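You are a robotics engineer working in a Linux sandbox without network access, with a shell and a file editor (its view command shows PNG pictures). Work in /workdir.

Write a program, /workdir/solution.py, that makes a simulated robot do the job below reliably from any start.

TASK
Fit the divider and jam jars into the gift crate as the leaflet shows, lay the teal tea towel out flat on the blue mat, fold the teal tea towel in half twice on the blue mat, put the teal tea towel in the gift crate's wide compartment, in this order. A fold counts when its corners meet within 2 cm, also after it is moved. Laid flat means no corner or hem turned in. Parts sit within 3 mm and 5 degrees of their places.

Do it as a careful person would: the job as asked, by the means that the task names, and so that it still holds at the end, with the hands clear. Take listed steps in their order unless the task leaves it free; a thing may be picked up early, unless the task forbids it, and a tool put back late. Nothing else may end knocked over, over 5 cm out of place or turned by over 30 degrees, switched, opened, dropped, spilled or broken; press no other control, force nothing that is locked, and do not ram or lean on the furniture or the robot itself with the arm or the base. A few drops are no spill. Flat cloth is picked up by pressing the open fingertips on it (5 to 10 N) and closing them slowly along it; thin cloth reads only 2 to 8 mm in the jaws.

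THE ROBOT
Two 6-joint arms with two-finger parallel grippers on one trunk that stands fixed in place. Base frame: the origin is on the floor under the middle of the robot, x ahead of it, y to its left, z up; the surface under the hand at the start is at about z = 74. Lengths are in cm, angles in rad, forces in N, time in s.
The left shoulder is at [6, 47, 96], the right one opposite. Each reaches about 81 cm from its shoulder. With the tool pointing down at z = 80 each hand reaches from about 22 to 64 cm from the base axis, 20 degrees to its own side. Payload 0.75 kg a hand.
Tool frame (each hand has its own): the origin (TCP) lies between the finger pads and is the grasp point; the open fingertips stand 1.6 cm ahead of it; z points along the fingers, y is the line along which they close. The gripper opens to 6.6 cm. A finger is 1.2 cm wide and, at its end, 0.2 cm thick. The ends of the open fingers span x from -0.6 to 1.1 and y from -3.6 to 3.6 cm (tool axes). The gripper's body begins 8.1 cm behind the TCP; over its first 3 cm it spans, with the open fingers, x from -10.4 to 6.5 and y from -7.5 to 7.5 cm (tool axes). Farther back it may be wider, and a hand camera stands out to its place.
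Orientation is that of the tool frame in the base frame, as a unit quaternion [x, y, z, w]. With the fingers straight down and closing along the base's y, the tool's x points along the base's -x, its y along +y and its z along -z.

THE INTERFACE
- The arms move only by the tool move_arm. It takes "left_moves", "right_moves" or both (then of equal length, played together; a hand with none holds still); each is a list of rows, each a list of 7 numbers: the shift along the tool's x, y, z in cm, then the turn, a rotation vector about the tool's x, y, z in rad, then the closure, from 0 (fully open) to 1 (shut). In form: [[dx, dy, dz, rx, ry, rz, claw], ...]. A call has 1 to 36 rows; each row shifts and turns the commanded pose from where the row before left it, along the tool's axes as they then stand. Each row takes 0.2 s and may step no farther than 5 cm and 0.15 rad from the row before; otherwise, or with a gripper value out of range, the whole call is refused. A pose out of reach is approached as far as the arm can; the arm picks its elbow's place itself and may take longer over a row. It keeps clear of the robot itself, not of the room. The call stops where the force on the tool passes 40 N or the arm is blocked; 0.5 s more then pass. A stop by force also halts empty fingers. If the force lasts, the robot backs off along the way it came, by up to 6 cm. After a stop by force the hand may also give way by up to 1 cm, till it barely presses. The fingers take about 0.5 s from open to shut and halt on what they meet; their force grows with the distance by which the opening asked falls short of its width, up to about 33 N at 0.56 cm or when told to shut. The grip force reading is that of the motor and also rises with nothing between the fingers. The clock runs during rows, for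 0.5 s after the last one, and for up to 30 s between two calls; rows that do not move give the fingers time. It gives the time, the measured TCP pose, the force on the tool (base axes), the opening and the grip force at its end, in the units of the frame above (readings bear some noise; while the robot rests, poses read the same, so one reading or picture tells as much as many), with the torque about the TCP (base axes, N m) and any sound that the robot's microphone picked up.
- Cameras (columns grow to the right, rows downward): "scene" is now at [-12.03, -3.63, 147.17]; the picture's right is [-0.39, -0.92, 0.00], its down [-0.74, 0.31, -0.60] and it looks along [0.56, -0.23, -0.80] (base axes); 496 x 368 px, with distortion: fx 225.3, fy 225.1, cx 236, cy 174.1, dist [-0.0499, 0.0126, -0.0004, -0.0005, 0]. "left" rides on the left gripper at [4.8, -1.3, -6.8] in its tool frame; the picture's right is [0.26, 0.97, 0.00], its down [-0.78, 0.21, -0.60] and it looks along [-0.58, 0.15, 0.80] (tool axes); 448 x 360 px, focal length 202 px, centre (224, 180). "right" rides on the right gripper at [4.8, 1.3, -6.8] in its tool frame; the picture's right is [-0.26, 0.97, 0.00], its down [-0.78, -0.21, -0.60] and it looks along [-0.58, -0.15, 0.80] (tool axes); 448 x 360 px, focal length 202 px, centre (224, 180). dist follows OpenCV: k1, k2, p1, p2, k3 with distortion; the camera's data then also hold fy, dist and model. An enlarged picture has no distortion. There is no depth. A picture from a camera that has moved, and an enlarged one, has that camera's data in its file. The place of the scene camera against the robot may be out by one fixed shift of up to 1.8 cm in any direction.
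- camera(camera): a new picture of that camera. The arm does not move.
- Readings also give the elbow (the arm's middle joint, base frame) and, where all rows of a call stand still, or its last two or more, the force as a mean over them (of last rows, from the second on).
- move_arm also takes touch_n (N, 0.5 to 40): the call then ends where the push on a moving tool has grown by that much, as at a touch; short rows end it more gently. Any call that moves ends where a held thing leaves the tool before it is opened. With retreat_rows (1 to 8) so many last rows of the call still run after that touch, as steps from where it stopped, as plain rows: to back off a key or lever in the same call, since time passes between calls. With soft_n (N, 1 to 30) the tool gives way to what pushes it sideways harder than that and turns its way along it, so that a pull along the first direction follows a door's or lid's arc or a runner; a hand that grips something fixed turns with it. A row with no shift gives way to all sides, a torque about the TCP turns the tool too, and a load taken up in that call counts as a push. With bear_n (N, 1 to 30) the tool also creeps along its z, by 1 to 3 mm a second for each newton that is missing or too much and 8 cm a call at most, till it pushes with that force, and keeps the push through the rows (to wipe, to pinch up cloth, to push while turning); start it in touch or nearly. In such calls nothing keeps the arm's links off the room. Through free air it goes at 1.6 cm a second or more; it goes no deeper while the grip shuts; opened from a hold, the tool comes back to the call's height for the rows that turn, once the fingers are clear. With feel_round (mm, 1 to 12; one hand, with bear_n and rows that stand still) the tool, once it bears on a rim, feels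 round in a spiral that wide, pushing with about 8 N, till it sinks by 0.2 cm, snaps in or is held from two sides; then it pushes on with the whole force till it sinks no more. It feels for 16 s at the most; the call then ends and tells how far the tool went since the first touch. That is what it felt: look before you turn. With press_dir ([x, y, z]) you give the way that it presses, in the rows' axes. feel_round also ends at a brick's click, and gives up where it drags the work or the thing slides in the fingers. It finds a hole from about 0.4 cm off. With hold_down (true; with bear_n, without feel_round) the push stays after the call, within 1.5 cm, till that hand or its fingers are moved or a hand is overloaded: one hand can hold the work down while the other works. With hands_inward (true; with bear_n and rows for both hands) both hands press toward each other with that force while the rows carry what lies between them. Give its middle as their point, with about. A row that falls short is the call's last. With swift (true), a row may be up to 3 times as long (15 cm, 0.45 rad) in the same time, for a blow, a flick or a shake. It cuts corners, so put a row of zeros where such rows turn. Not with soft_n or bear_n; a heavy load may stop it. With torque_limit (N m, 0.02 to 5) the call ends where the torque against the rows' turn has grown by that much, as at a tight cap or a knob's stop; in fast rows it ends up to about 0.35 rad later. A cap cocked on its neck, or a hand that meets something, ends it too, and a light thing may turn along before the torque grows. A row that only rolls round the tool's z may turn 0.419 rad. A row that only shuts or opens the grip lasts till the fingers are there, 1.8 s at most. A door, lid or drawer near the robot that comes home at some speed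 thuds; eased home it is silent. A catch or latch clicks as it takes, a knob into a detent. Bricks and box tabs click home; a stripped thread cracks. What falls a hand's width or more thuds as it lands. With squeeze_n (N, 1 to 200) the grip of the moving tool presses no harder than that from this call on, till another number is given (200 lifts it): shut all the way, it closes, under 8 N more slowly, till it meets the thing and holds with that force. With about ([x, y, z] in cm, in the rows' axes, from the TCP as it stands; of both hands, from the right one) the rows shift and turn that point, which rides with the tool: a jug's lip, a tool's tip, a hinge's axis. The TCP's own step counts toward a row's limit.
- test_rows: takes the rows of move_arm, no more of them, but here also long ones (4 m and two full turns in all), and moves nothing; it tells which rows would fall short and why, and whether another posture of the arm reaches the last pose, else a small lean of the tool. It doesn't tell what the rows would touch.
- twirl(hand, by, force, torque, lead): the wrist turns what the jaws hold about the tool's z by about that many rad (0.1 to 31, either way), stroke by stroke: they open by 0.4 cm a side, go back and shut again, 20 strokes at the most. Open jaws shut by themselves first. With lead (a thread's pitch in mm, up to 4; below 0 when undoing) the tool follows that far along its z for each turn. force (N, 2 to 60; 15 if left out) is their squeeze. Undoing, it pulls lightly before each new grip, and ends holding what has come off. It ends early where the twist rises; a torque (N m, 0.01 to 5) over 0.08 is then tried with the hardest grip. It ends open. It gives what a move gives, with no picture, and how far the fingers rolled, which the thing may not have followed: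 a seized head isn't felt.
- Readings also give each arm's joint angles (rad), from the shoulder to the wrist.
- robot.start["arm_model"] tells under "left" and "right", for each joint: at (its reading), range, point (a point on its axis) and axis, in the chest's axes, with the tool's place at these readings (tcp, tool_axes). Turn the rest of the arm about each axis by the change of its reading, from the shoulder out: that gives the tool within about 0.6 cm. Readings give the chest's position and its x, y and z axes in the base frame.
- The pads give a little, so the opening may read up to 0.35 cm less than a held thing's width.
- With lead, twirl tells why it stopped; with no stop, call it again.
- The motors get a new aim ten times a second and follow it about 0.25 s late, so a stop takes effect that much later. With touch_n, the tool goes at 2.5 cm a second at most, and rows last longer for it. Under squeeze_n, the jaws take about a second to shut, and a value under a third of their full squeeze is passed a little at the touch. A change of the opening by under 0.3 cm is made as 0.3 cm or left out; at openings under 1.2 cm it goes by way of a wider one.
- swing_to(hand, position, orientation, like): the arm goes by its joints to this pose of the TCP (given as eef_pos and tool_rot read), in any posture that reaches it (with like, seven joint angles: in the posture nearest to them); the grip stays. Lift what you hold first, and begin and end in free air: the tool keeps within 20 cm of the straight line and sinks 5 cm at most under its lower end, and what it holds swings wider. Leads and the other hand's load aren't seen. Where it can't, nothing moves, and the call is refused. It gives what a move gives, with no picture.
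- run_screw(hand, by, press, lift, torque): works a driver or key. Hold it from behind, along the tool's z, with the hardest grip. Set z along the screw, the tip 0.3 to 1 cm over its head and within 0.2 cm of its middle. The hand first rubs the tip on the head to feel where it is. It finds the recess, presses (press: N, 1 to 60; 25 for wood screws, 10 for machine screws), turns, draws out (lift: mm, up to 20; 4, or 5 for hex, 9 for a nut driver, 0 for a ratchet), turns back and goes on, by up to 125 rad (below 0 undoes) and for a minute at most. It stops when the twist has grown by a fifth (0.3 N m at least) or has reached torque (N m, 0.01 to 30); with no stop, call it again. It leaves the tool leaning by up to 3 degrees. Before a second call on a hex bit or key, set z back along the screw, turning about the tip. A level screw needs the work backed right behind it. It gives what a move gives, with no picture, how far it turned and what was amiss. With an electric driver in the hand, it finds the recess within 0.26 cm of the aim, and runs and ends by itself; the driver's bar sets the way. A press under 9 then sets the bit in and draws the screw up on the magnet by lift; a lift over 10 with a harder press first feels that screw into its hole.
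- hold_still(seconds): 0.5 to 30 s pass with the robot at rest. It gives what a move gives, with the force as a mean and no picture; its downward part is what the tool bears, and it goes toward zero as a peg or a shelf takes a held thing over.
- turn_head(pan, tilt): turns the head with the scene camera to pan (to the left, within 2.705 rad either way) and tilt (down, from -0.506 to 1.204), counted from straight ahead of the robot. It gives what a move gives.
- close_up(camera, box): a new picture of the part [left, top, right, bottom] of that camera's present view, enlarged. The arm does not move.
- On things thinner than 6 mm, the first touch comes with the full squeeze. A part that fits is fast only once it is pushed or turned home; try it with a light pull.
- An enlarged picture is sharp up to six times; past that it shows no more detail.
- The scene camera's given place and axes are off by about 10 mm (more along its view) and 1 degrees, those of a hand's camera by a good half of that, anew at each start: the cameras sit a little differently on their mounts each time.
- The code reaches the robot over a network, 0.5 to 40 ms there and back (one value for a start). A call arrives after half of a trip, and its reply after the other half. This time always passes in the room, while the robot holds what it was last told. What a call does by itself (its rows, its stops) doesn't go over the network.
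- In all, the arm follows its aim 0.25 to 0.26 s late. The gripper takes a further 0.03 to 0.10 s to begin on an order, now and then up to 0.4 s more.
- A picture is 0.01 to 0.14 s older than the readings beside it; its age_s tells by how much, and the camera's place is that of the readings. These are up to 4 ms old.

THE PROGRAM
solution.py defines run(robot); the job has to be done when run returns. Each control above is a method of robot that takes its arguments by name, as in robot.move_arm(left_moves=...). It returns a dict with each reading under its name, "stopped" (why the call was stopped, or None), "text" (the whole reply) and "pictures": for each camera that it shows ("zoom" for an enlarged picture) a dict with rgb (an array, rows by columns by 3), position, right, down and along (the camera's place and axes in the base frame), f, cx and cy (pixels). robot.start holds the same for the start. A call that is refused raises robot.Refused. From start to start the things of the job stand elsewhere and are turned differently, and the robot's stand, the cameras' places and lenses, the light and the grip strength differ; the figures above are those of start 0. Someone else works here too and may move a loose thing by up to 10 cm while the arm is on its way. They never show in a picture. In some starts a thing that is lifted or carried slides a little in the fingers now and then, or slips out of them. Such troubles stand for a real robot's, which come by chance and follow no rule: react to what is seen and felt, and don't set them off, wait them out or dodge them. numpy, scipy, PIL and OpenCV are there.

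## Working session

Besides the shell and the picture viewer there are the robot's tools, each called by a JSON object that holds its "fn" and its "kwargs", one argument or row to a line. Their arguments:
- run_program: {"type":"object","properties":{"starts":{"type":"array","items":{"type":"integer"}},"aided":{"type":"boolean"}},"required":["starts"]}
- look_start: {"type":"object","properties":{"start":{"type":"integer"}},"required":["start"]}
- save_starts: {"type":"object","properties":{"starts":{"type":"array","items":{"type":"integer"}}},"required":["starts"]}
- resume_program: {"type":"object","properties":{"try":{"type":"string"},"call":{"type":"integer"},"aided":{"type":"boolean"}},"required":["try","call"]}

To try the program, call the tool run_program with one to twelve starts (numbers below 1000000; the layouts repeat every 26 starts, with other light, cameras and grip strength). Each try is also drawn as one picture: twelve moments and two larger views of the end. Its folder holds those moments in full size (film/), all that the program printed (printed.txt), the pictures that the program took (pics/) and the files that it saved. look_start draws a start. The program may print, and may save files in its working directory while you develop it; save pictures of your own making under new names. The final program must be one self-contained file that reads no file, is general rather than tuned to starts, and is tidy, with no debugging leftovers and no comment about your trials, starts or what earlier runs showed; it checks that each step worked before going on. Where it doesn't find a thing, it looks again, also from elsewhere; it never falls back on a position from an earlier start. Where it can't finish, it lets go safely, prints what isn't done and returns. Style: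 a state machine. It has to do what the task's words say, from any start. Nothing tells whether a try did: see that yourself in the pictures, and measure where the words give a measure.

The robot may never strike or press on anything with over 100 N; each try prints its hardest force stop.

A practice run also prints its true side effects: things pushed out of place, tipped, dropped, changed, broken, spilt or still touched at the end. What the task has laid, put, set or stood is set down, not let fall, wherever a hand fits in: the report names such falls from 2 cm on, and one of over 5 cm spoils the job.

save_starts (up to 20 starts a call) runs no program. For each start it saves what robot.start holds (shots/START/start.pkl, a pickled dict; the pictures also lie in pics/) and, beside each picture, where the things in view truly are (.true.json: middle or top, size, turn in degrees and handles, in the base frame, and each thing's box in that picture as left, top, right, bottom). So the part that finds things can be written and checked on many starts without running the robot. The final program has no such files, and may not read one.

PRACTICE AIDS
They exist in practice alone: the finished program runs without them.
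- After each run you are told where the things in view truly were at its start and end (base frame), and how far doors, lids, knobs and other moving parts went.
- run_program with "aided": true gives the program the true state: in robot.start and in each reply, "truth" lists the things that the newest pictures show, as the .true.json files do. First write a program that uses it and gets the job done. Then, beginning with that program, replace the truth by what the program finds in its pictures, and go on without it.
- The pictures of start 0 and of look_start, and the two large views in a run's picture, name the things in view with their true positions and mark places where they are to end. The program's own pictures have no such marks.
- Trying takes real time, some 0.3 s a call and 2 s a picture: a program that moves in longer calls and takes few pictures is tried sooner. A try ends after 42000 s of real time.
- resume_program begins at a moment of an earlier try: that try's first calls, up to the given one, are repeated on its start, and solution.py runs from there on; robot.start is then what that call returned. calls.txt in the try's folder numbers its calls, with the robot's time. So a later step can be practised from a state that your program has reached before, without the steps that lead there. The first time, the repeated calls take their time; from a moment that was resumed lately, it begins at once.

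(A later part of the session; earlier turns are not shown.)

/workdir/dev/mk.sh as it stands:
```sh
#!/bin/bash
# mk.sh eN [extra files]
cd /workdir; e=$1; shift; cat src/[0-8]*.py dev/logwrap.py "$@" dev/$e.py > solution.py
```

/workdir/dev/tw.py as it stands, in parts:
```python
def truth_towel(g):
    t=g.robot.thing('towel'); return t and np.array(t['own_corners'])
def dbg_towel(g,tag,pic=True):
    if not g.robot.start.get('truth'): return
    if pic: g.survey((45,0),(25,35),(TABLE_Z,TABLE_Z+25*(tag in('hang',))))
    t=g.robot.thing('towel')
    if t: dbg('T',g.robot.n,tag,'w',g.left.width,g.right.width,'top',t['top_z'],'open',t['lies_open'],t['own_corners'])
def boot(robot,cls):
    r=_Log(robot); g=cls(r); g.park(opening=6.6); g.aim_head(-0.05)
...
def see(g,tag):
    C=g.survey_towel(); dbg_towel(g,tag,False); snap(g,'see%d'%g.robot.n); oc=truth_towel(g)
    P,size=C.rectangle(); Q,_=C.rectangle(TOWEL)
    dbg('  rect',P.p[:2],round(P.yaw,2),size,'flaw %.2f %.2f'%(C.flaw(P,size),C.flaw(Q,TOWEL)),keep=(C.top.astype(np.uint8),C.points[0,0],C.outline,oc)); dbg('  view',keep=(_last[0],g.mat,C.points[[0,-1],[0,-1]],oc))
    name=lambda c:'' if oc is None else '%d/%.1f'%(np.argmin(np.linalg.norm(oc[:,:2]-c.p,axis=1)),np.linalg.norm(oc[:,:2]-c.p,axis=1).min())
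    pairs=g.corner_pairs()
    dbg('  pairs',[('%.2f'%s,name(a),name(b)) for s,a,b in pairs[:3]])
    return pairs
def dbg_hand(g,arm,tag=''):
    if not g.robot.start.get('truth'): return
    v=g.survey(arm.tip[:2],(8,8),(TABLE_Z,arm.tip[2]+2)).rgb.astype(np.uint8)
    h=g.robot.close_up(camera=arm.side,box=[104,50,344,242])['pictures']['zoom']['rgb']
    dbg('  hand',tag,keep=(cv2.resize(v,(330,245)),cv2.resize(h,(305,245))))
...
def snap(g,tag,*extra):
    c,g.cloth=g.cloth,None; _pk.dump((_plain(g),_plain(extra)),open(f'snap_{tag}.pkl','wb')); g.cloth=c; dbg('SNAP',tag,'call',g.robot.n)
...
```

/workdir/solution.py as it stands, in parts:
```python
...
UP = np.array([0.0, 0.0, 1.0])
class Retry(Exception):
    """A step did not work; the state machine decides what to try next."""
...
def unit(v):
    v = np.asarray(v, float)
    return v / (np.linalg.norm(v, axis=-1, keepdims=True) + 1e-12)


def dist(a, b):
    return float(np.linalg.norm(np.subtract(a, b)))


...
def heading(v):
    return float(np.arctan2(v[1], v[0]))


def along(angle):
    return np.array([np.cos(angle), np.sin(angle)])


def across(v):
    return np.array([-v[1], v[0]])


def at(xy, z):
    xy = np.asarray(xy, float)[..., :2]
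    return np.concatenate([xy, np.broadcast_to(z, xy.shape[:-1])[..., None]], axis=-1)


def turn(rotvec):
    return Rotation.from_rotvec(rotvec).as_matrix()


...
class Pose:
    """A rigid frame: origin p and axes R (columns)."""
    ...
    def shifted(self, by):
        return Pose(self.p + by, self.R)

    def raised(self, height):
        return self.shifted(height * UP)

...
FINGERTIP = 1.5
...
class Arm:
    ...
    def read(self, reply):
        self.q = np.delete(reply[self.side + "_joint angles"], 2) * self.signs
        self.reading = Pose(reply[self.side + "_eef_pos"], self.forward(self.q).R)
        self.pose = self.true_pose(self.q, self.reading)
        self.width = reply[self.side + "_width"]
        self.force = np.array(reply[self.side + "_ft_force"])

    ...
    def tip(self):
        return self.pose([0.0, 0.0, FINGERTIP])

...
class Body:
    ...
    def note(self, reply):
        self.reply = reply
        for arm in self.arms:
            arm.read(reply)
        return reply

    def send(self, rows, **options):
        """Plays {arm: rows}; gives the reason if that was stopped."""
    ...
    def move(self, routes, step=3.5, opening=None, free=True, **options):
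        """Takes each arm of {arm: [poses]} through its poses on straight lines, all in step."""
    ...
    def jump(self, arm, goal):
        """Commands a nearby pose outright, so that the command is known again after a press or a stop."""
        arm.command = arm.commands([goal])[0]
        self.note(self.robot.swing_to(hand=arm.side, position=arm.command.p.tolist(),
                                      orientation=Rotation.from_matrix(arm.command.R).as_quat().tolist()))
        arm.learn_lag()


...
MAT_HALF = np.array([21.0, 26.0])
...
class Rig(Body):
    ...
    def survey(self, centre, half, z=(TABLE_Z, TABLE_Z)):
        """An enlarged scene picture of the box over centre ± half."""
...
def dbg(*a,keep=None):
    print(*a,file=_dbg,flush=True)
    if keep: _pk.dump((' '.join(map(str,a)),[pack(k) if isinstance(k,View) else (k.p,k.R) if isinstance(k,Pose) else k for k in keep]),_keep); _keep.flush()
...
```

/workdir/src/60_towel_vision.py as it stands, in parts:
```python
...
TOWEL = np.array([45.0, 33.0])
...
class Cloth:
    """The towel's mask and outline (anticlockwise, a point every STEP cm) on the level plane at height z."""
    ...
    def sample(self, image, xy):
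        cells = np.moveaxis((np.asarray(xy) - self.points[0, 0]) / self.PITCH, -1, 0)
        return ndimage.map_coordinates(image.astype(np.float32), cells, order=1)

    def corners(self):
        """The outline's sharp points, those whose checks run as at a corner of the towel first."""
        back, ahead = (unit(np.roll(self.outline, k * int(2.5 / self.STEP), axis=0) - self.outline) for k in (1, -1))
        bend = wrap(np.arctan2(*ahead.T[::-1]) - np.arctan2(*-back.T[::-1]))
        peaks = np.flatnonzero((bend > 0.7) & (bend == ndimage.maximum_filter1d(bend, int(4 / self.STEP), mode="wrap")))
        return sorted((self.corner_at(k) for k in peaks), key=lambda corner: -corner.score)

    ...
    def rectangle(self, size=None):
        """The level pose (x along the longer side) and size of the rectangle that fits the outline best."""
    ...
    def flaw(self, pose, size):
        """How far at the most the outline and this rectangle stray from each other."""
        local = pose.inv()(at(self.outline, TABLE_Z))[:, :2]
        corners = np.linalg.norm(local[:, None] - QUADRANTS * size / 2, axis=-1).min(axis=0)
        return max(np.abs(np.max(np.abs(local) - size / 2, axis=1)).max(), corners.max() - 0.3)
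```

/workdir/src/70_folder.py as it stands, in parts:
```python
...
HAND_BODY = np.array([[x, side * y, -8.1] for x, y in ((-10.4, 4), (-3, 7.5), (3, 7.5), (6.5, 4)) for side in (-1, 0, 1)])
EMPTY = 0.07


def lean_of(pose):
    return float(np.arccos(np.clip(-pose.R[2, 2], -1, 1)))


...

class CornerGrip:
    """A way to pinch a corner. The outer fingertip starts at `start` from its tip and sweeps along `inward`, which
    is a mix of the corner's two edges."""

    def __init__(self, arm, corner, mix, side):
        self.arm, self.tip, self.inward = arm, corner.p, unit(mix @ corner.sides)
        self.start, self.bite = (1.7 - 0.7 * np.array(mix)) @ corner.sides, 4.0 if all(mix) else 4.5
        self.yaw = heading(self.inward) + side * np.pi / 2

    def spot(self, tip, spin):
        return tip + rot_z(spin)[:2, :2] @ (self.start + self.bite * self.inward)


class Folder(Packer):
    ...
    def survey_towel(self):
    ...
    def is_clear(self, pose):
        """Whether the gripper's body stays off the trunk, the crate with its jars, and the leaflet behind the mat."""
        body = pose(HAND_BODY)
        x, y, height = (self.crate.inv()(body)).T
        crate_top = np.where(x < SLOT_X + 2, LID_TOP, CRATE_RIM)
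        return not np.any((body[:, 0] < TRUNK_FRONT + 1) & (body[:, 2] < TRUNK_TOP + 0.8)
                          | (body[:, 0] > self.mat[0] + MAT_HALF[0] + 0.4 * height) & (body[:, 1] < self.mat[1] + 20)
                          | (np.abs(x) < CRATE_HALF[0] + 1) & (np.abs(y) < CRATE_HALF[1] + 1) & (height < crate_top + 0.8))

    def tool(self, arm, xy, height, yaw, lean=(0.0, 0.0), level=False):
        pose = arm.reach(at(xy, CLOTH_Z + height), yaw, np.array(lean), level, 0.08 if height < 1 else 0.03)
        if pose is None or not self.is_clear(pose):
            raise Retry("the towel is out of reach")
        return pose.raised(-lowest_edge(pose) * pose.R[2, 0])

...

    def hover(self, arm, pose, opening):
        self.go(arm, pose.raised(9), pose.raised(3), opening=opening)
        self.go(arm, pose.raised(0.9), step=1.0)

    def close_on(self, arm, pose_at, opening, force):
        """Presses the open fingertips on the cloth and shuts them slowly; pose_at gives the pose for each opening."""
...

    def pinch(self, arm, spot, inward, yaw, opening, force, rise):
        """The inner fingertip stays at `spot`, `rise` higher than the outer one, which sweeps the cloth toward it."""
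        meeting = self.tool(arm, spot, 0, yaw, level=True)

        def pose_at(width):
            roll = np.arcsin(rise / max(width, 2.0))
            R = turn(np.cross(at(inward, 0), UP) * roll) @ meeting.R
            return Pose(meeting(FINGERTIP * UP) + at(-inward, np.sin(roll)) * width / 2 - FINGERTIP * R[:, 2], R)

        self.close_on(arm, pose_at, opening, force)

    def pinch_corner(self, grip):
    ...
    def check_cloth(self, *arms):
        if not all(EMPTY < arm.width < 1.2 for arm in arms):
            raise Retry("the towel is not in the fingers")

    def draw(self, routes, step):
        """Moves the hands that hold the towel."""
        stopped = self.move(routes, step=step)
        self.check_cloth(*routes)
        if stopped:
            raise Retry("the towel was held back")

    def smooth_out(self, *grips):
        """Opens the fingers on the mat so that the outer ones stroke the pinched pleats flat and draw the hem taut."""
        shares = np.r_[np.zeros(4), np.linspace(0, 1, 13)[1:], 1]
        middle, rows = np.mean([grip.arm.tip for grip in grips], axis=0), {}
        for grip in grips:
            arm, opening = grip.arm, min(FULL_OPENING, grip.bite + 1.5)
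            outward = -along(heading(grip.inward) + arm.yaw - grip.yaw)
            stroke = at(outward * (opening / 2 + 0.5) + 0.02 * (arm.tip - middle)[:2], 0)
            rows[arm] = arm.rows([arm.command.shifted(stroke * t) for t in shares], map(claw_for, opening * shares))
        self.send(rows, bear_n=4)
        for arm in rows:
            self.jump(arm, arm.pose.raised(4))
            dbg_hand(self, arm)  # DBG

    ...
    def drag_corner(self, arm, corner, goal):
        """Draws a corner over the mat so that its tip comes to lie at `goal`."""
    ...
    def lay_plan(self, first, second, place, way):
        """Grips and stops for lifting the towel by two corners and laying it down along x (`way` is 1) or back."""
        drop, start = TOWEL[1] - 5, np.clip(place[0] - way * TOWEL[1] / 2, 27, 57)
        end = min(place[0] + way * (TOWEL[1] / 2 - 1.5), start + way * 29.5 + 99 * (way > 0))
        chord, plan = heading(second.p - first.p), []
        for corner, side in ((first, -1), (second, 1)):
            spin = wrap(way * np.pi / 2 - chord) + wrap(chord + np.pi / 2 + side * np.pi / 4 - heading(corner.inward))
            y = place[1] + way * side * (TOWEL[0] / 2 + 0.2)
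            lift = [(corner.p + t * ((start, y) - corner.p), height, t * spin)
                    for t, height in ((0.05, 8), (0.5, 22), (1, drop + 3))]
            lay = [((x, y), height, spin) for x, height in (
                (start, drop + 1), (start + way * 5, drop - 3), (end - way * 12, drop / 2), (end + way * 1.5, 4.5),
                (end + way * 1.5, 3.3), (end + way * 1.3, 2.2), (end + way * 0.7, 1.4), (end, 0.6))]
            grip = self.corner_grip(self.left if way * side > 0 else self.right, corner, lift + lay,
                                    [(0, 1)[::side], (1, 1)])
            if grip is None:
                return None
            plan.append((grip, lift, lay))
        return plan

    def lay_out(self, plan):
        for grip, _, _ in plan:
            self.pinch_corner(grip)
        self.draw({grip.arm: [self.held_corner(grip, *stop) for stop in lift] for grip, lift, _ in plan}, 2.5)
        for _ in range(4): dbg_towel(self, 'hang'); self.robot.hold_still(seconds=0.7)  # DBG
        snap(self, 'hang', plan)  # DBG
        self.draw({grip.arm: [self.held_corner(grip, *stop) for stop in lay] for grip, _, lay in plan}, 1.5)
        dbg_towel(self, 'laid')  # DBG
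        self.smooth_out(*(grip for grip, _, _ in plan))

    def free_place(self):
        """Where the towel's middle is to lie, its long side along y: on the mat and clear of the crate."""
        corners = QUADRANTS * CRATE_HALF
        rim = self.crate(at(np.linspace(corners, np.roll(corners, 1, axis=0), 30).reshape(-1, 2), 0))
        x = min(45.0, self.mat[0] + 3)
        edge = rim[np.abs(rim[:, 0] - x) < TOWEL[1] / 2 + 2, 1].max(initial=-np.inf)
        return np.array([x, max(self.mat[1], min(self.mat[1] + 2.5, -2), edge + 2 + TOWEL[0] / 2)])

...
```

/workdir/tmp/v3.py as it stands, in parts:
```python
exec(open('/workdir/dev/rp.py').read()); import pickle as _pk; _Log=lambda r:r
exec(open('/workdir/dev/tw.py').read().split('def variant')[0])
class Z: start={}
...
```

```bash
cd /workdir && cat src/40_crate_vision.py src/50_packer.py dev/e51.py
```

```text
# ---------------------------------------------------------------- edge models

class Edges:
    """Points on a thing's edges, each with its tangent, the way to its inner side and the colour that side gains."""

    def __init__(self, parts, channels=lambda rgb: rgb):
        self.points, self.tangents, self.normals, self.colours = (np.concatenate(c) for c in zip(*parts))
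        self.channels = channels

    @staticmethod
    def line(a, b, normal, colour, count=45):
        return (np.linspace(a, b, count), *(np.tile(v, (count, 1)) for v in (unit(np.subtract(b, a)), normal, colour)))

    @staticmethod
    def arc(centre, radius, outward, colour, angles=np.arange(0, 2 * np.pi, np.pi / 12)):
        spokes = at(along(angles).T, 0)
        return centre + radius * spokes, np.cross(UP, spokes), outward * spokes, np.tile(colour, (len(angles), 1))

    def best_of(self, view, poses, gap):
        """The one of these poses at which the colours `gap` cm to either side of the edges differ the most."""
        image = self.channels(cv2.GaussianBlur(view.rgb, (0, 0), 1.0))
        inner, outer = (view.project(np.array([pose(self.points + d * self.normals) for pose in poses]))
                        for d in (gap, -gap))
        gain = np.sum((view.sample(image, inner) - view.sample(image, outer)) * self.colours, axis=-1)
        return poses[np.sum(np.tanh(gain / 50) * view.sees(inner) * view.sees(outer), axis=1).argmax()]

    def match(self, view, pose, reach):
        """For the points in view: the strongest edge within `reach` pixels, the way across it, and its strength."""
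        pixels = view.project(pose(self.points))
        tangent, normal = (view.project(pose(self.points + 0.05 * v)) - pixels for v in (self.tangents, self.normals))
        way = across(unit(tangent).T).T
        way *= np.sign(np.sum(way * normal, axis=1))[:, None]
        steps = np.arange(-reach - 1, reach + 1.01, 0.5)
        track = pixels[:, None] + steps[:, None] * way[:, None]
        profile = view.sample(self.channels(cv2.GaussianBlur(view.rgb, (0, 0), 0.7)), track)
        gain = np.einsum("nsc,nc->ns", profile[:, 2:] - profile[:, :-2], self.colours)
        best = np.clip((gain * np.exp(-0.5 * (steps[1:-1] / reach) ** 2)).argmax(axis=1), 1, len(steps) - 4)
        before, peak, after = (gain[np.arange(len(best)), best + k] for k in (-1, 0, 1))
        shift = steps[best + 1] + 0.25 * np.clip((after - before) / (2 * peak - before - after + 1e-9), -2, 2)
        seen = view.sees(track).all(axis=1) & (view.pose.inv()(pose(self.points))[:, 2] > 2)
        return self.points[seen], (pixels + shift[:, None] * way)[seen], way[seen], peak[seen]

    def fit(self, view, pose_of, spread, reaches):
        """The pose pose_of(x), x within about `spread` of zero, that fits best, and the share of the edges found."""
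        x = np.zeros(len(spread))
        for reach in reaches:
            points, pixels, way, strength = self.match(view, pose_of(x), reach)
            weight = (strength > 8) * reach / np.sqrt(10 + len(points) / 10)

            def errors(x):
                return np.sum((view.project(pose_of(x)(points)) - pixels) * way, axis=1)

            def misfit(x):
                e = errors(x) * 3 / reach
                return np.r_[2 * weight * np.sign(e) * np.sqrt(np.log1p(e * e)), x / spread]

            x = least_squares(misfit, x, x_scale=spread, max_nfev=10).x
        return pose_of(x), np.sum((weight > 0) & (np.abs(errors(x)) < 1)) / max(len(points), 0.1 * len(self.points))


def level_pose(xy, yaw):
    return Pose(at(xy, TABLE_Z), rot_z(yaw))


def hue_of(rgb):
    """Hue (rad), saturation and value."""
    hue, saturation, value = np.moveaxis(cv2.cvtColor(rgb, cv2.COLOR_RGB2HSV), -1, 0)
    return np.radians(hue), saturation, value


def has_colour(rgb, hue, spread, saturation):
    h, s, v = hue_of(rgb)
    return (np.abs(wrap(h - np.radians(hue))) < np.radians(spread)) & (s > saturation) & (v > 50)


# ---------------------------------------------------------------- the crate, in its own frame: x leads from rack to wide compartment

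CRATE_HALF = np.array([14.75, 14.2])
CRATE_WALL, CRATE_FLOOR, CRATE_RIM = 0.7, 0.6, 4.2
RACK_TOP, RACK_EDGE = 2.6, -8.3
POCKET_RADIUS = 2.4
POCKETS = np.array([[-11.15, 5.3 * k] for k in range(-2, 3)])
SLOT_X = -7.6
WIDE_X = 3.55
DIVIDER = np.array([1.2, 26.8, 4.8])
LID_RADIUS, JAR_HEIGHT = 2.06, 6.8
LID_TOP, DIVIDER_TOP = CRATE_FLOOR + JAR_HEIGHT, CRATE_FLOOR + DIVIDER[2]
WOOD = (40, 19, 0.22)
DARK_WOOD = (14, 9, 0.4)
LID_COLOURS = {"red": lambda r, g, b: r - np.maximum(g, b) - 2 * np.abs(g - b),
               "yellow": lambda r, g, b: g - b - 1.5 * np.abs(r - g),
               "green": lambda r, g, b: g - np.maximum(r, b),
               "purple": lambda r, g, b: 2 * np.minimum(b - r, r - g),
               "pink": lambda r, g, b: 1.5 * (np.minimum(r, b) - g) - 4 * np.maximum(b - r - 5, 0)}


def likeness(rgb, colour):
    return np.maximum(LID_COLOURS[colour](*np.moveaxis(rgb, -1, 0)), -20)


def crate_edges():
    parts = [Edges.line([RACK_EDGE, -12, RACK_TOP], [RACK_EDGE, 12, RACK_TOP], [-1, 0, 0], (1, 1, 0))]
    parts += [Edges.arc(at(pocket, RACK_TOP), POCKET_RADIUS, 1, (1, 1, 0)) for pocket in POCKETS]
    for out in np.array([[1, 0], [0, 1], [-1, 0], [0, -1]]):
        for inset, side, colour in ((0, -1, (1, 1, -1)), (CRATE_WALL, 1, (1, 1, 0))):
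            middle, half = out * (CRATE_HALF - inset), across(out) * (CRATE_HALF - 1.2)
            parts.append(Edges.line(at(middle - half, CRATE_RIM), at(middle + half, CRATE_RIM), at(side * out, 0), colour))
    return Edges(parts)


CRATE_EDGES = crate_edges()


def crate_outline(view):
    """The crate's rough middle and turn (but for quarter turns) from the patch of wood that it makes."""
    pitch = 0.5
    points = plan_points((48.0, -10.0), (32, 70), pitch)
    top = view.sample(view.rgb, view.project(at(points, TABLE_Z + CRATE_RIM / 2)))
    wood = closed(opened(has_colour(top, *WOOD), 1), 2)
    labels, count = ndimage.label(opened(ndimage.binary_fill_holes(wood), 1.2 / pitch))
    for k in range(count):
        middle, size, angle = cv2.minAreaRect(points[labels == k + 1].astype(np.float32))
        if 25 < min(size) and max(size) < 40:
            return np.array(middle), np.radians(angle)
    return None


def fit_crate(view, middle, yaws, reach, least):
    """The crate's pose within `reach` cm of `middle`; None if less than the share `least` of its edges shows."""
    poses = [level_pose(xy, yaw) for xy in plan_points(middle, (reach, reach), reach / 4).reshape(-1, 2) for yaw in yaws]
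    crate = CRATE_EDGES.best_of(view, poses, 0.1 + reach / 8)

    def pose_of(x):
        return view.pose.nudged(x[3:]) @ view.pose.inv() @ crate.nudged(np.r_[0, 0, x[2], x[:2], 0])

    pose, share = CRATE_EDGES.fit(view, pose_of, np.array([0.3, 0.3, 0.02] + [0.003] * 3 + [0.12] * 3), (4, 3, 2, 2))
    fit_crate.share = share  # DBG
    return pose if share > least else None


def cylinder(radius, low, high):
    ring = radius * along(np.arange(12) * np.pi / 6).T
    return np.r_[at(ring, low), at(ring, high)]


JAR_BODY = cylinder(2.45, -JAR_HEIGHT, 0.1)
DIVIDER_BODY = np.array([[x, y, z] for x in (-0.7, 0.7) for y in (-13.4, 13.4) for z in (-DIVIDER[2], 0.1)])


def fit_lid(view, colour, lid, reach, spread_z):
    """The pose of the lid's top face, within `reach` cm of the given one; None if it is not there."""
    away = heading(-lid.inv()(view.pose.p))
    edges = Edges([Edges.arc(np.zeros(3), LID_RADIUS, -1, (1,), away + np.linspace(-1.6, 1.6, 40))],
                  lambda rgb: likeness(rgb, colour)[..., None])
    shifts = plan_points((0, 0), (reach, reach), 0.12).reshape(-1, 2)
    lid = edges.best_of(view, [lid @ Pose(at(xy, 0)) for xy in shifts], 0.15)
    pose, share = edges.fit(view, lambda x: lid @ Pose(x), np.array([0.3, 0.3, spread_z]), (4, 2, 2))
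    face = view.sample(view.rgb, view.project(pose(at(plan_points((0, 0), (1.2, 1.2), 0.3), 0))))
    fit_lid.share = share  # DBG
    return pose if share > 0.65 and likeness(face, colour).mean() > 15 else None


def spot_filter(image, radius):
    return cv2.GaussianBlur(image, (0, 0), 0.55 * radius) - cv2.GaussianBlur(image, (0, 0), 1.2 * radius)


def find_lids(view, crate):
    """The lid of each jar that stands upright in or near the crate."""
    pitch = 0.25
    points = plan_points(crate.p[:2], (28, 28), pitch)
    top = view.sample(view.rgb, view.project(at(points, TABLE_Z + LID_TOP)))
    lids, free = {}, np.ones(points.shape[:2])
    for colour in LID_COLOURS:
        score = spot_filter(likeness(top, colour), LID_RADIUS / pitch) * free
        xy = points[np.unravel_index(score.argmax(), score.shape)]
        lid = fit_lid(view, colour, Pose(at(xy, TABLE_Z + LID_TOP), crate.R), 1.5, 0.03)
        if lid:
            lids[colour] = lid
            free *= np.linalg.norm(points - lid.p[:2], axis=-1) > 2.5
    return lids


def shows_divider(view, pose):
    pixels = view.project(pose(np.linspace([0, -12.5, 0], [0, 12.5, 0], 50)))
    face = view.sample(cv2.GaussianBlur(view.rgb, (0, 0), 1.0), pixels[:, None])
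    hue, saturation, _ = hue_of(face)
    seen = view.sees(pixels)
    shows_divider.dbg = np.degrees(wrap(hue[seen, 0])), saturation[seen, 0]  # DBG
    return np.sum(seen & (np.abs(wrap(hue[:, 0] - 0.2)) < 0.25) & (saturation[:, 0] > 0.12)) > max(0.7 * seen.sum(), 10)


def find_divider(view, crate):
    """The divider where it stands on its edge in or near the crate."""
    points = plan_points(crate.p[:2], (28, 28), 0.25)
    top = view.sample(view.rgb, view.project(at(points, TABLE_Z + DIVIDER_TOP)))
    labels, count = ndimage.label(opened(has_colour(top, *DARK_WOOD), 1))
    if not count:
        return None
    patch = points[labels == np.argmax(np.bincount(labels.ravel())[1:]) + 1]
    middle, yaw = patch.mean(axis=0), heading(np.linalg.eigh(np.cov(patch.T))[1][:, 0])
    yaw = crate.yaw + wrap(2 * (yaw - crate.yaw)) / 2
    middle = middle + unit((crate.p - view.pose.p)[:2])
    poses = [level_pose(middle, yaw + a) @ Pose([x, y, DIVIDER_TOP]) for x in np.arange(-2.4, 2.5, 0.2)
             for y in np.arange(-3, 3.1, 0.5) for a in np.linspace(-0.2, 0.2, 17)]
    eye, parts = poses[len(poses) // 2].inv()(view.pose.p), []
    for side in (-1, 1):
        x, y = side * DIVIDER[:2] / 2
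        face_shows = side * (eye[0] - x) > 0
        parts += [Edges.line([x, -0.98 * y, 0], [x, 0.98 * y, 0], [-side, 0, 0], (0.6, 0.6, 0.6) if face_shows else (1, -2, 1)),
                  Edges.line([-0.3, y, 0], [0.3, y, 0], [0, -side, 0], (1, -2, 1), 4)]
    edges = Edges(parts)
    pose, share = edges.fit(view, edges.best_of(view, poses, 0.2).nudged, np.array([1e-3, 1e-3, 0.02, 0.3, 0.5, 0.03]),
                            (4, 3, 2, 2))
    find_divider.share = share  # DBG
    return pose if share > 0.4 and shows_divider(view, pose) else None


def read_leaflet(view):
    """The lids' colours in the order of POCKETS, from a drawing of the filled rack; None if there is none in view."""
    images = [likeness(view.rgb, colour) for colour in LID_COLOURS]
    score = np.max([spot_filter(image, 4) for image in images], axis=0)
    peaks = np.argwhere(score == ndimage.maximum_filter(score, 7))
    spots = peaks[np.argsort(-score[tuple(peaks.T)])[:120], ::-1].astype(float)
    wood, best, plan = has_colour(view.rgb, *WOOD).astype(np.float32), 5.0, None
    for first, last in itertools.combinations(spots, 2):
        step = (last - first) / 4
        gaps = np.linalg.norm(np.linspace(first, last, 5)[:, None] - spots, axis=-1)
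        if not 6 < np.linalg.norm(step) < 30 or gaps.min(axis=1).max() > 0.25 * np.linalg.norm(step):
            continue
        row = spots[gaps.argmin(axis=1)]
        votes = np.array([view.sample(image, row) for image in images]).T
        places, order = linear_sum_assignment(-votes)
        left, right = (view.sample(wood, row[1:4] + side * 2.5 * across(step)).mean() for side in (1, -1))
        if votes[places, order].min() > best and abs(left - right) > 0.6:
            best, plan = votes[places, order].min(), [list(LID_COLOURS)[k] for k in order[::1 if left > right else -1]]
    return plan


# ---------------------------------------------------------------- divider and jars

GRIP_DEPTH = 1.5
JAR_WIDTH, JAR_LIFT = 4.3, 8.0
DIVIDER_TILT = -0.15


def divider_pose(x, y, foot, tilt):
    """The divider's top face when the middle of its foot is at this height and this far from its place."""
    return Pose([SLOT_X + x, y, foot], rot_y(tilt)) @ Pose(DIVIDER[2] * UP)


class Packer(Rig):
    """Fits the parts into the crate with the right hand. Their poses (top faces) are kept in the crate's frame."""

    def __init__(self, robot):
        super().__init__(robot)
        self.plan = self.crate = self.divider = self.held = self.origin = None
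        self.lids, self.divider_fitted = {}, False

    # -- looking

    def read_plan(self):
        self.park(self.right)
        for y in (-15, -40, 10, 35):
            self.plan = read_leaflet(self.survey(self.mat + [30, y], (5, 30), (TABLE_Z, TABLE_Z + 22)))
            if self.plan:
                return
        raise Retry("the leaflet could not be read")

    def survey_crate(self):
        self.park(self.right)
        outline = crate_outline(self.survey((48, -20), (28, 55)))
        if outline is None:
            raise Retry("the crate is not in view")
        middle, yaw = outline
        yaws = yaw + np.arange(4) * np.pi / 2
        if self.crate:
            yaws = yaws[np.abs(wrap(yaws - self.crate.yaw)) < np.pi / 4]
        view = self.survey(middle, (22, 22), (TABLE_Z, TABLE_Z + LID_TOP))
        crate = fit_crate(view, middle, np.add.outer(yaws, np.linspace(-0.06, 0.06, 5)).ravel(), 1.6, 0.35)
        if crate is None:
            raise Retry("the crate could not be made out")
        lids = find_lids(view, crate)
        divider = crate @ self.divider if self.divider_fitted else find_divider(view, crate)
        self.crate, self.divider = crate, divider and crate.inv() @ divider
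        self.lids = {colour: crate.inv() @ lid for colour, lid in lids.items()}
        if not self.sight_crate(view):
            self.crate = None
            raise Retry("the crate could not be made out")
        self.lids = {colour: self.crate.inv() @ lid for colour, lid in lids.items()}

    def sight_crate(self, view):
        """Corrects the crate's pose from a picture; one from the hand makes it right for the arm's present posture."""
        for lid in self.lids.values():
            view.hide((self.crate @ lid)(JAR_BODY))
        if self.divider:
            view.hide((self.crate @ self.divider)(DIVIDER_BODY))
        crate = fit_crate(view, self.crate.p[:2], self.crate.yaw + np.array([-0.015, 0, 0.015]), 0.8, 0.6)
        dbg('crate', '%.2f' % fit_crate.share, crate and crate.p - self.crate.p, keep=fit_crate.share < 0.7 and (view, self.crate))  # DBG
        self.crate = crate or self.crate
        return crate is not None

    def place_of(self, colour):
        return Pose(at(POCKETS[self.plan.index(colour)], LID_TOP))

    def loose_jars(self):
        """The jars that are not in their pockets, the one nearest to the rack first; those not seen come last."""
        loose = [c for c in self.plan if c not in self.lids or dist(self.lids[c].p, self.place_of(c).p) > 0.8]
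        return sorted(loose, key=lambda c: self.lids[c].p[0] if c in self.lids else np.inf)

    # -- holding

    def grasp_for(self, places, turns):
        """The tool's pose against a part's top face that best reaches it at all these places; the fingers close
        across the crate, turned from that by one of `turns`."""
        options = []
        for yaw, lean in itertools.product(np.add.outer([-np.pi / 2, np.pi / 2], turns).ravel(), np.arange(-0.4, 0.41, 0.05)):
            R = pointing_down(yaw, lean * along(yaw))
            grasp = Pose(-GRIP_DEPTH * UP - FINGERTIP * R[:, 2], R)
            margin = min(self.right.margin(self.crate @ place @ grasp) for place in places)
            options.append((min(margin, 0.25) - 0.5 * abs(lean) - 0.1 * abs(np.cos(yaw)) + 0.01 * margin, margin, grasp))
        _, margin, grasp = max(options, key=lambda option: option[0] - 10 * (option[1] < 0.02))
        if margin < 0.02:
            raise Retry("a part is out of reach")
        return grasp

    def approach(self, pose, opening):
        self.go(self.right, pose.raised(12), pose.raised(4), opening=opening)
        return self.look(self.right)

    def take(self, part, grasp, width):
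        """Grips the part whose top face is at this pose."""
        arm = self.right
        stopped = self.go(arm, (part @ grasp).raised(1.2), step=1.2) or self.go(arm, part @ grasp, step=0.6)
        if not stopped:
            self.grip([arm], 0)
        dbg('take', arm.width, arm.pose.p - arm.goal.p, stopped)  # DBG
        if stopped or abs(arm.width - width) > 0.35:
            self.let_go(width + 1.2)
            raise Retry("the grip missed")
        self.held, self.origin = arm.pose.inv() @ part, self.crate.inv() @ part

    @property
    def carried(self):
        """The held part's pose in the crate's frame."""
        return self.crate.inv() @ self.right.pose @ self.held

    def check_hold(self):
        if self.right.width < 0.5:
            dbg('SLIP', self.carried.p)  # DBG
            self.held = None
            raise Retry("a part slipped out of the fingers")

    def carry(self, *places, **options):
        """Takes the held part through these poses."""
        self.go(self.right, *(self.crate @ place @ self.held.inv() for place in places), **options)
        self.check_hold()

    def lift(self, top):
        self.carry(Pose(at(self.carried.p, top), self.carried.R), step=1.2)

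    def sweep(self, place, way):
        """Slides the held part to this pose, pushing on along `way` for as long as friction holds it back."""
        for extra in (0.3, 0.6, 0.9, 1.2):
            self.carry(place.shifted(np.multiply(way, extra)), step=0.15, free=False)
            if (self.carried.p - place.p) @ way > -0.05:
                break
        dbg('sweep', extra, self.carried([0, 0, -4.8]) - [SLOT_X, 0, 0])  # DBG

    def seat(self, force, lowest):
        """Presses the held part down for as long as it sinks, or to about `lowest`; gives its top's height."""
        for _ in range(8):
            before = self.carried.p[2]
            self.press(self.right, force, np.zeros((8, 3)), [0] * 8)
            self.check_hold()
            if self.carried.p[2] > before - 0.1 or self.carried.p[2] < lowest:
                break
        return self.carried.p[2]

    def ease_off(self, height):
        self.jump(self.right, self.right.pose.raised(height))

    def let_go(self, opening):
        self.grip([self.right], opening, count=3, wait=1)
        self.held = None
        self.ease_off(0.8)
        self.go(self.right, self.right.pose.raised(6), step=1.5)

    def put_back(self):
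        """Sets the held part down where it was taken from; the divider goes in askew, to clear the walls."""
        place = self.origin.nudged([0, 0, 0.2 * (self.right.width < 2), 0, 0, 0])
        self.lift(place.p[2] + JAR_LIFT)
        self.carry(place.raised(JAR_LIFT), place.raised(1), step=1.5)
        self.seat(4, place.p[2] - 0.2)
        self.let_go(self.right.width + 1.2)

    # -- the divider

    def insert_divider(self, side):
        """Lands the divider on the nearer posts, slides one end to its wall so that the other clears the rim,
        and sweeps the low edge across until it catches in both slots."""
        self.lift(DIVIDER_TOP + 6.4)
        self.carry(divider_pose(0.75, -0.15 * side, 6.5, DIVIDER_TILT), step=1.0)
        self.divider = self.carried
        self.sight_crate(self.look(self.right))
        self.carry(divider_pose(0.75, -0.15 * side, 4.7, DIVIDER_TILT), step=0.4)
        posts = self.seat(5, DIVIDER_TOP + 2) - DIVIDER[2]
        dbg('landed', self.carried([0, 0, -4.8]) - [SLOT_X, 0, 0])  # DBG
        self.ease_off(0.2)
        self.sweep(divider_pose(0.7, 0.2 * side, posts - 0.4, DIVIDER_TILT), [0, side, 0])
        posts = min(posts, self.carried.p[2] - DIVIDER[2])
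        self.carry(divider_pose(0.6, 0, posts - 0.4, DIVIDER_TILT), step=0.15, free=False)
        self.sweep(divider_pose(-0.25, 0, posts - 0.6, DIVIDER_TILT), [-1, 0, 0])
        self.carry(divider_pose(-0.4, 0, posts - 1.0, 0), divider_pose(-0.15, 0, posts - 1.4, 0), step=0.15, free=False)
        seated = self.seat(5, DIVIDER_TOP - 0.3) < DIVIDER_TOP + 0.7
        dbg('seated', seated, self.carried.p)  # DBG
        if not seated:
            self.ease_off(0.5)
        return seated

    def fit_divider(self):
        grasp = self.grasp_for([self.divider, divider_pose(0, 0, CRATE_FLOOR, 0), divider_pose(0, 0, 7, DIVIDER_TILT)], [0.0])
        view = self.approach(self.crate @ self.divider @ grasp, 3.2)
        if not shows_divider(view, self.crate @ self.divider) or not self.sight_crate(view):
            raise Retry("the divider is not where it was")
        self.take(self.crate @ self.divider, grasp, DIVIDER[0] - 0.1)
        self.held = Pose(self.held.p * [1, 0, 1], grasp.R.T)
        if not any(self.insert_divider(side) for side in (1, -1) * 2):
            raise Retry("the divider does not go into its slots")
        self.let_go(2.6)

    # -- the jars

    def sight_jar(self, colour):
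        """Looks where the jar sits in the fingers and where the crate is."""
        view = self.look(self.right)
        lid = fit_lid(view, colour, self.right.pose @ self.held, 0.6, 0.15)
        dbg('held', lid and (self.right.pose.inv() @ lid).p, '%.2f' % fit_lid.share, keep=lid is None and (view, self.crate))  # DBG
        if lid is None:
            raise Retry("the jar does not show in the fingers")
        self.held = self.right.pose.inv() @ lid
        view.hide(lid(JAR_BODY))
        return self.sight_crate(view)

    def insert_jar(self, colour, aim):
        """Lowers the jar onto its pocket and presses lightly; if it stays on the rim it is lifted again."""
        self.carry(aim.raised(3.6), step=1.0)
        self.sight_jar(colour)
        self.carry(aim.raised(2.8), step=0.4)
        self.carry(aim.raised(1.7), step=0.3, free=False)
        dbg('over', self.carried([0, 0, -6.8]) - at(self.place_of(colour).p, 0.6))  # DBG
        seated = self.seat(3, LID_TOP) < LID_TOP + 0.6
        if not seated:
            self.ease_off(0.6)
            self.lift(LID_TOP + 4.4)
        dbg('jar', seated)  # DBG
        return seated

    def fit_jar(self, colour):
        place, lid = self.place_of(colour), self.lids.pop(colour)
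        grasp = self.grasp_for([pose.raised(h) for pose in (lid, place) for h in (0, JAR_LIFT)], np.linspace(-0.6, 0.6, 5))
        lid = fit_lid(self.approach(self.crate @ lid @ grasp, 5.8), colour, self.crate @ lid, 0.9, 0.1)
        if lid is None:
            raise Retry(f"the {colour} jar is not where it was")
        self.take(lid, grasp, JAR_WIDTH)
        self.lift(LID_TOP + JAR_LIFT)
        self.carry(place.raised(JAR_LIFT), step=2.5)
        self.sight_jar(colour)
        offsets = [(0, 0), (0, 0), (0.14, 0), (-0.14, 0), (0, 0.14), (0, -0.14)]
        if not any(self.insert_jar(colour, place.shifted(at(offset, 0))) for offset in offsets):
            raise Retry(f"the {colour} jar does not go into its pocket")
        self.lids[colour] = place
        self.let_go(5.3)
def run(robot):
    r=_Log(robot); g=Packer(r); g.park(opening=6.6); g.aim_head(-0.05)
    for a in g.arms: g.calibrate(a); g.park(a)
    g.recentre(); g.read_plan(); dbg(g.plan)
    for k in range(8):
        try:
            g.survey_crate(); dbg('SURVEY',r.n,g.divider and (g.divider.p,g.divider.yaw),{c:l.p[:2] for c,l in g.lids.items()})
            if not g.divider_fitted:
                if not g.divider: print('no divider'); break
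                g.divider_fitted=abs(g.divider.p[0]-SLOT_X)<.4 and abs(g.divider.yaw)<.03
            if not g.divider_fitted: g.fit_divider(); continue
            todo=g.loose_jars()
            if not todo: print('DONE',r.n); break
            if todo[0] not in g.lids: print('missing',todo); break
            for c in todo:
                if c in g.lids: dbg(c); g.fit_jar(c)
        except Retry as e:
            print('RETRY',r.n,e); dbg('RETRY',r.n,e)
            if g.held: g.put_back()
```

```bash
cd /workdir && python3 - <<'EOF'
import re
p='src/70_folder.py'; s=open(p).read()
s=s.replace("""EMPTY = 0.07
""","""EMPTY = 0.07
LEAFLET_FRONT = 65.0
LIP = 3.0
""")
s=s.replace("""                          | (body[:, 0] > self.mat[0] + MAT_HALF[0] + 0.4 * height) & (body[:, 1] < self.mat[1] + 20)
""","""                          | (body[:, 0] > LEAFLET_FRONT + 0.4 * height) & (body[:, 1] < 21)
""")
a=s.index("    def hover(self"); b=s.index("    def pinch(self")
s=s[:a]+'''    def close_on(self, poses_at, opening, force):
        """Presses the open fingertips on the cloth and shuts them slowly; poses_at gives {arm: pose} for an opening."""
        first, rows = poses_at(opening), {}
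        self.move({arm: [pose.raised(9), pose.raised(3)] for arm, pose in first.items()}, opening=opening)
        self.move({arm: [pose.raised(0.9)] for arm, pose in first.items()}, step=1.0)
        openings = opening * np.r_[np.ones(7), np.linspace(1, 0, 15)[1:], 0, 0]
        for arm, poses in routes_of(map(poses_at, openings)).items():
            lead = first[arm].R.T @ arm.command.R
            rows[arm] = arm.rows([Pose(arm.command.p + pose.p - first[arm].p, pose.R @ lead) for pose in poses],
                                 map(claw_for, openings))
        self.send(rows, bear_n=force, press_dir=np.mean([arm.command.R.T @ -UP for arm in rows], axis=0).tolist())
        for arm, pose in poses_at(0).items():
            dbg('pinch', arm.side, arm.width, arm.pose.p - pose.p, 'lean %.2f' % lean_of(first[arm]))  # DBG
            self.jump(arm, pose.raised(1.5))
            dbg_hand(self, arm)  # DBG

'''+s[b:]
s=s.replace('''        def pose_at(width):
            roll = np.arcsin(rise / max(width, 2.0))
            R = turn(np.cross(at(inward, 0), UP) * roll) @ meeting.R
            return Pose(meeting(FINGERTIP * UP) + at(-inward, np.sin(roll)) * width / 2 - FINGERTIP * R[:, 2], R)

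        self.close_on(arm, pose_at, opening, force)
''','''        def poses_at(width):
            roll = np.arcsin(rise / max(width, 1.5, 5 * rise))
            R = turn(np.cross(at(inward, 0), UP) * roll) @ meeting.R
            return {arm: Pose(meeting(FINGERTIP * UP) + at(-inward, np.sin(roll)) * width / 2 - FINGERTIP * R[:, 2], R)}

        self.close_on(poses_at, opening, force)
''')
s=s.replace('''class CornerGrip:''','''def routes_of(stops):
    """Turns a series of {arm: pose} into {arm: poses}."""
    stops = list(stops)
    return {arm: [stop[arm] for stop in stops] for arm in stops[0]}


class CornerGrip:''')
s=s.replace('''        for _ in range(4): dbg_towel(self, 'hang'); self.robot.hold_still(seconds=0.7)  # DBG
        snap(self, 'hang', plan)  # DBG
''','''        self.settle()
''')
s=s.replace('''    def smooth_out(self''','''    def settle(self):
        """Lets the hanging cloth stop swinging."""
        self.note(self.robot.hold_still(seconds=1.5))
        dbg_towel(self, 'hang')  # DBG

    def slip_off(self, arms, way, path=((2.5, 0.8), (4, 3), (4, 8))):
        """Opens the fingers with the lower one staying put, and draws that one out from under the cloth."""
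        shares, rows = np.linspace(0, 1, 6)[1:], {}
        for arm in arms:
            lift = arm.command.R[:, 1] * np.sign(arm.command.R[:, 1] @ at(-way, 1))
            rows[arm] = arm.rows([arm.command.shifted(1.25 * lift * t) for t in shares], map(claw_for, 2.5 * shares))
        self.send(rows)
        self.move({arm: [arm.pose.shifted(at(out * way, up)) for out, up in path] for arm in arms}, step=1.0)

    def smooth_out(self''')
s=s.replace('''        end = min(place[0] + way * (TOWEL[1] / 2 - 1.5), start + way * 29.5 + 99 * (way > 0))
''','''        end = place[0] + TOWEL[1] / 2 - 1.5 if way > 0 else min(place[0] - TOWEL[1] / 2 + 1.5, start - 29.5)
''')
s+='''
    # -- folding

    def lying(self):
        """The cloth's middle, the way along it to the right, and its size."""
        pose, size = self.cloth.rectangle()
        return pose.p[:2], along(pose.yaw) * -np.sign(np.sin(pose.yaw)), size

    def fold_lengthwise(self):
        """Lifts the towel by the middles of its short edges, so that it hangs doubled, and lays it down hems first."""
        middle, way, size = self.lying()

        def hands(middle, height, way=(0.0, -1.0), trail=0.0, stretch=0.15):
            half = np.multiply(way, size[0] / 2 - 1.75 + stretch)
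            return {arm: self.tool(arm, middle + side * half, height, heading(-side * half), -trail * across(way), True)
                    for arm, side in zip(self.arms, (-1, 1))}

        y, drop = self.free_place()[1], TOWEL[1] / 2 - 2
        lift = [hands(middle, drop / 2, way), hands(middle, drop + 3, way), hands((26.5, y), drop + 3)]
        lay = [hands((x, y), height, trail=trail) for x, height, trail in (
            (26.5, drop + 1, 0), (36.5, drop - 2, 0.05), (42.75, 6.5, 0.3), (47, 2.5, 0.5), (49, 0.8, 0.5))]
        self.close_on(lambda _: hands(middle, 0, way, stretch=0), 5, 5)
        self.check_cloth(*self.arms)
        self.draw(routes_of(lift), 2.5)
        self.settle()
        self.draw(routes_of(lay), 1.5)
        dbg_towel(self, 'down')  # DBG
        self.slip_off(self.arms, along(0))

    def sight_cloth(self, centre, half):
        self.cloth = Cloth(self.survey(centre, half), self.mat, centre, half)

    def fold_crosswise(self):
        """Draws the strip to the left, so that the left hand can reach its other end, and rolls it back over itself."""
        arm, inset, height = self.left, 6.5, 5.0
        middle, way, size = self.lying()
        spot = middle - way * (size[0] / 2 - LIP) - across(way) * (size[1] / 2 - inset)
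        self.pinch(arm, spot, way, heading(across(way)), LIP + 2, 3, 0.35)
        self.check_cloth(arm)
        start = np.array([spot[0], size[0] - LIP - 5])
        self.draw({arm: [self.tool(arm, start, 1.5, 0.0)]}, 2.5)
        self.sight_cloth(middle + start - spot, size[::-1] / 2 + 6)
        dbg_towel(self, 'dragged', False); dbg_cloth(self)  # DBG
        middle, way, size = self.lying()
        corner = middle + way * size[0] / 2 - across(way) * size[1] / 2
        way = unit(corner + inset * across(way) - start)
        end = corner + inset * across(way) - 2.2 * way

        def roll_to(stops, step):
            self.draw({arm: [self.tool(arm, xy, z, heading(across(way)), -trail * way) for xy, z, trail in stops]}, step)

        roll_to([(start + 1.5 * way, 0.7 * height, 0.2), (start + 5 * way, height, 0.5), (start + 15 * way, height, 0.5),
                 (end - 10 * way, height, 0.4), (end - 2 * way, height, 0.3)], 1.5)
        for _ in range(4):
            self.sight_cloth(corner + inset * across(way), (14, 14))
            crept = self.cloth.reach_along(corner + np.outer(np.arange(1, 5, 0.5), across(way)), way) * way
            corner, end = corner + crept, end + crept
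            dbg_towel(self, 'rolled', False); dbg_cloth(self); dbg('  crept', crept, corner)  # DBG
            if (end - arm.tip[:2]) @ way < 1.3:
                break
            roll_to([(end - 0.8 * way, height, 0.3)], 1.0)
        roll_to([(end, 1.2, 0.3)], 1.0)
        dbg_towel(self, 'down'); dbg_hand(self, arm)  # DBG
        self.slip_off([arm], way)
'''
open(p,'w').write(s)
p='src/60_towel_vision.py'; s=open(p).read()
s=s.replace('''    def corners(self):''','''    def reach_along(self, starts, way):
        """How far the cloth's edge lies beyond these points."""
        steps = np.arange(-6, 10, 0.1)
        inside = self.sample(self.mask, starts[:, None] + steps[:, None] * way) > 0.5
        return float(np.median(np.where(inside, steps, steps[0]).max(axis=1)))

    def corners(self):''')
open(p,'w').write(s)
p='dev/tw.py'; s=open(p).read()
s=s.replace("""t['lies_open'],t['own_corners'])
def boot""","""t['lies_open'],t['own_corners'],'gaps',gaps(t['own_corners']))
def gaps(c):
    return [g for g in (round(dist(c[i],c[j]),1) for i,j in((0,1),(2,3),(0,3),(1,2),(0,2),(1,3))) if g<15]
def dbg_cloth(g):
    C=g.cloth; P,size=C.rectangle()
    dbg('  rect',P.p[:2],round(P.yaw,2),size,'flaw %.2f'%C.flaw(P,size),keep=(C.top.astype(np.uint8),C.points[0,0],C.outline,truth_towel(g)))
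def see2(g,tag):
    g.survey_towel(); dbg_towel(g,tag,False); snap(g,'see%d'%g.robot.n); dbg_cloth(g)
def boot""")
open(p,'w').write(s)
EOF
cat dev/e54.py; cat > dev/e56.py <<'EOF'
def run(robot):
    g=boot(robot,Folder)
    try:
        _,a,b=see(g,'look')[0]; x=np.clip(a.p[0]+1,31,37); goal=np.array([x,np.sqrt(54.5**2-(x-6)**2)-47])
        g.drag_corner(g.left,a,goal)
        pairs=see(g,'look'); _,a,b=min(pairs[:3],key=lambda p:dist(p[1].p,goal)>3)
        plan=g.lay_plan(a,b,g.free_place(),1); dbg('place',g.free_place(),plan and np.array([p[0].cost for p in plan]))
        if not plan: raise Retry('no plan')
        g.lay_out(plan)
        see2(g,'flat'); g.fold_lengthwise()
        see2(g,'strip'); g.fold_crosswise()
        see2(g,'packet')
    except Retry as e: print('RETRY',e); dbg('RETRY',e)
EOF
sed -i 's/self.send(rows, bear_n=4)/self.send(rows, bear_n=6)/' src/70_folder.py
bash dev/mk.sh e56 dev/tw.py; python3 -m py_compile solution.py
```

```text
def run(robot):
    import glob,os
    run=open('/workdir/tmp/run').read().strip(); tag=max((f.split('snap_')[1][:-4] for f in glob.glob('/workdir/runs/%s/snap_see*'%run)),key=lambda t:int(t[3:]))
    g,=restore(robot,run,tag,Folder)
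    try:
        for way in (-1,1,-1):
            see(g,'look'); P,size=g.cloth.rectangle(TOWEL)
            cs=g.cloth.corners(); a,b=[min(cs,key=lambda c:dist(c.p,P.p[:2]+way*np.array([16.5,s*22.5]))) for s in (-1,1)]
            place=g.free_place(); place[0]=42.5
            plan=g.lay_plan(a,b,place,way); dbg('place',place,plan and np.array([p[0].cost for p in plan]))
            g.lay_out(plan)
        see(g,'flat')
    except Retry as e: print('RETRY',e); dbg('RETRY',e)
```

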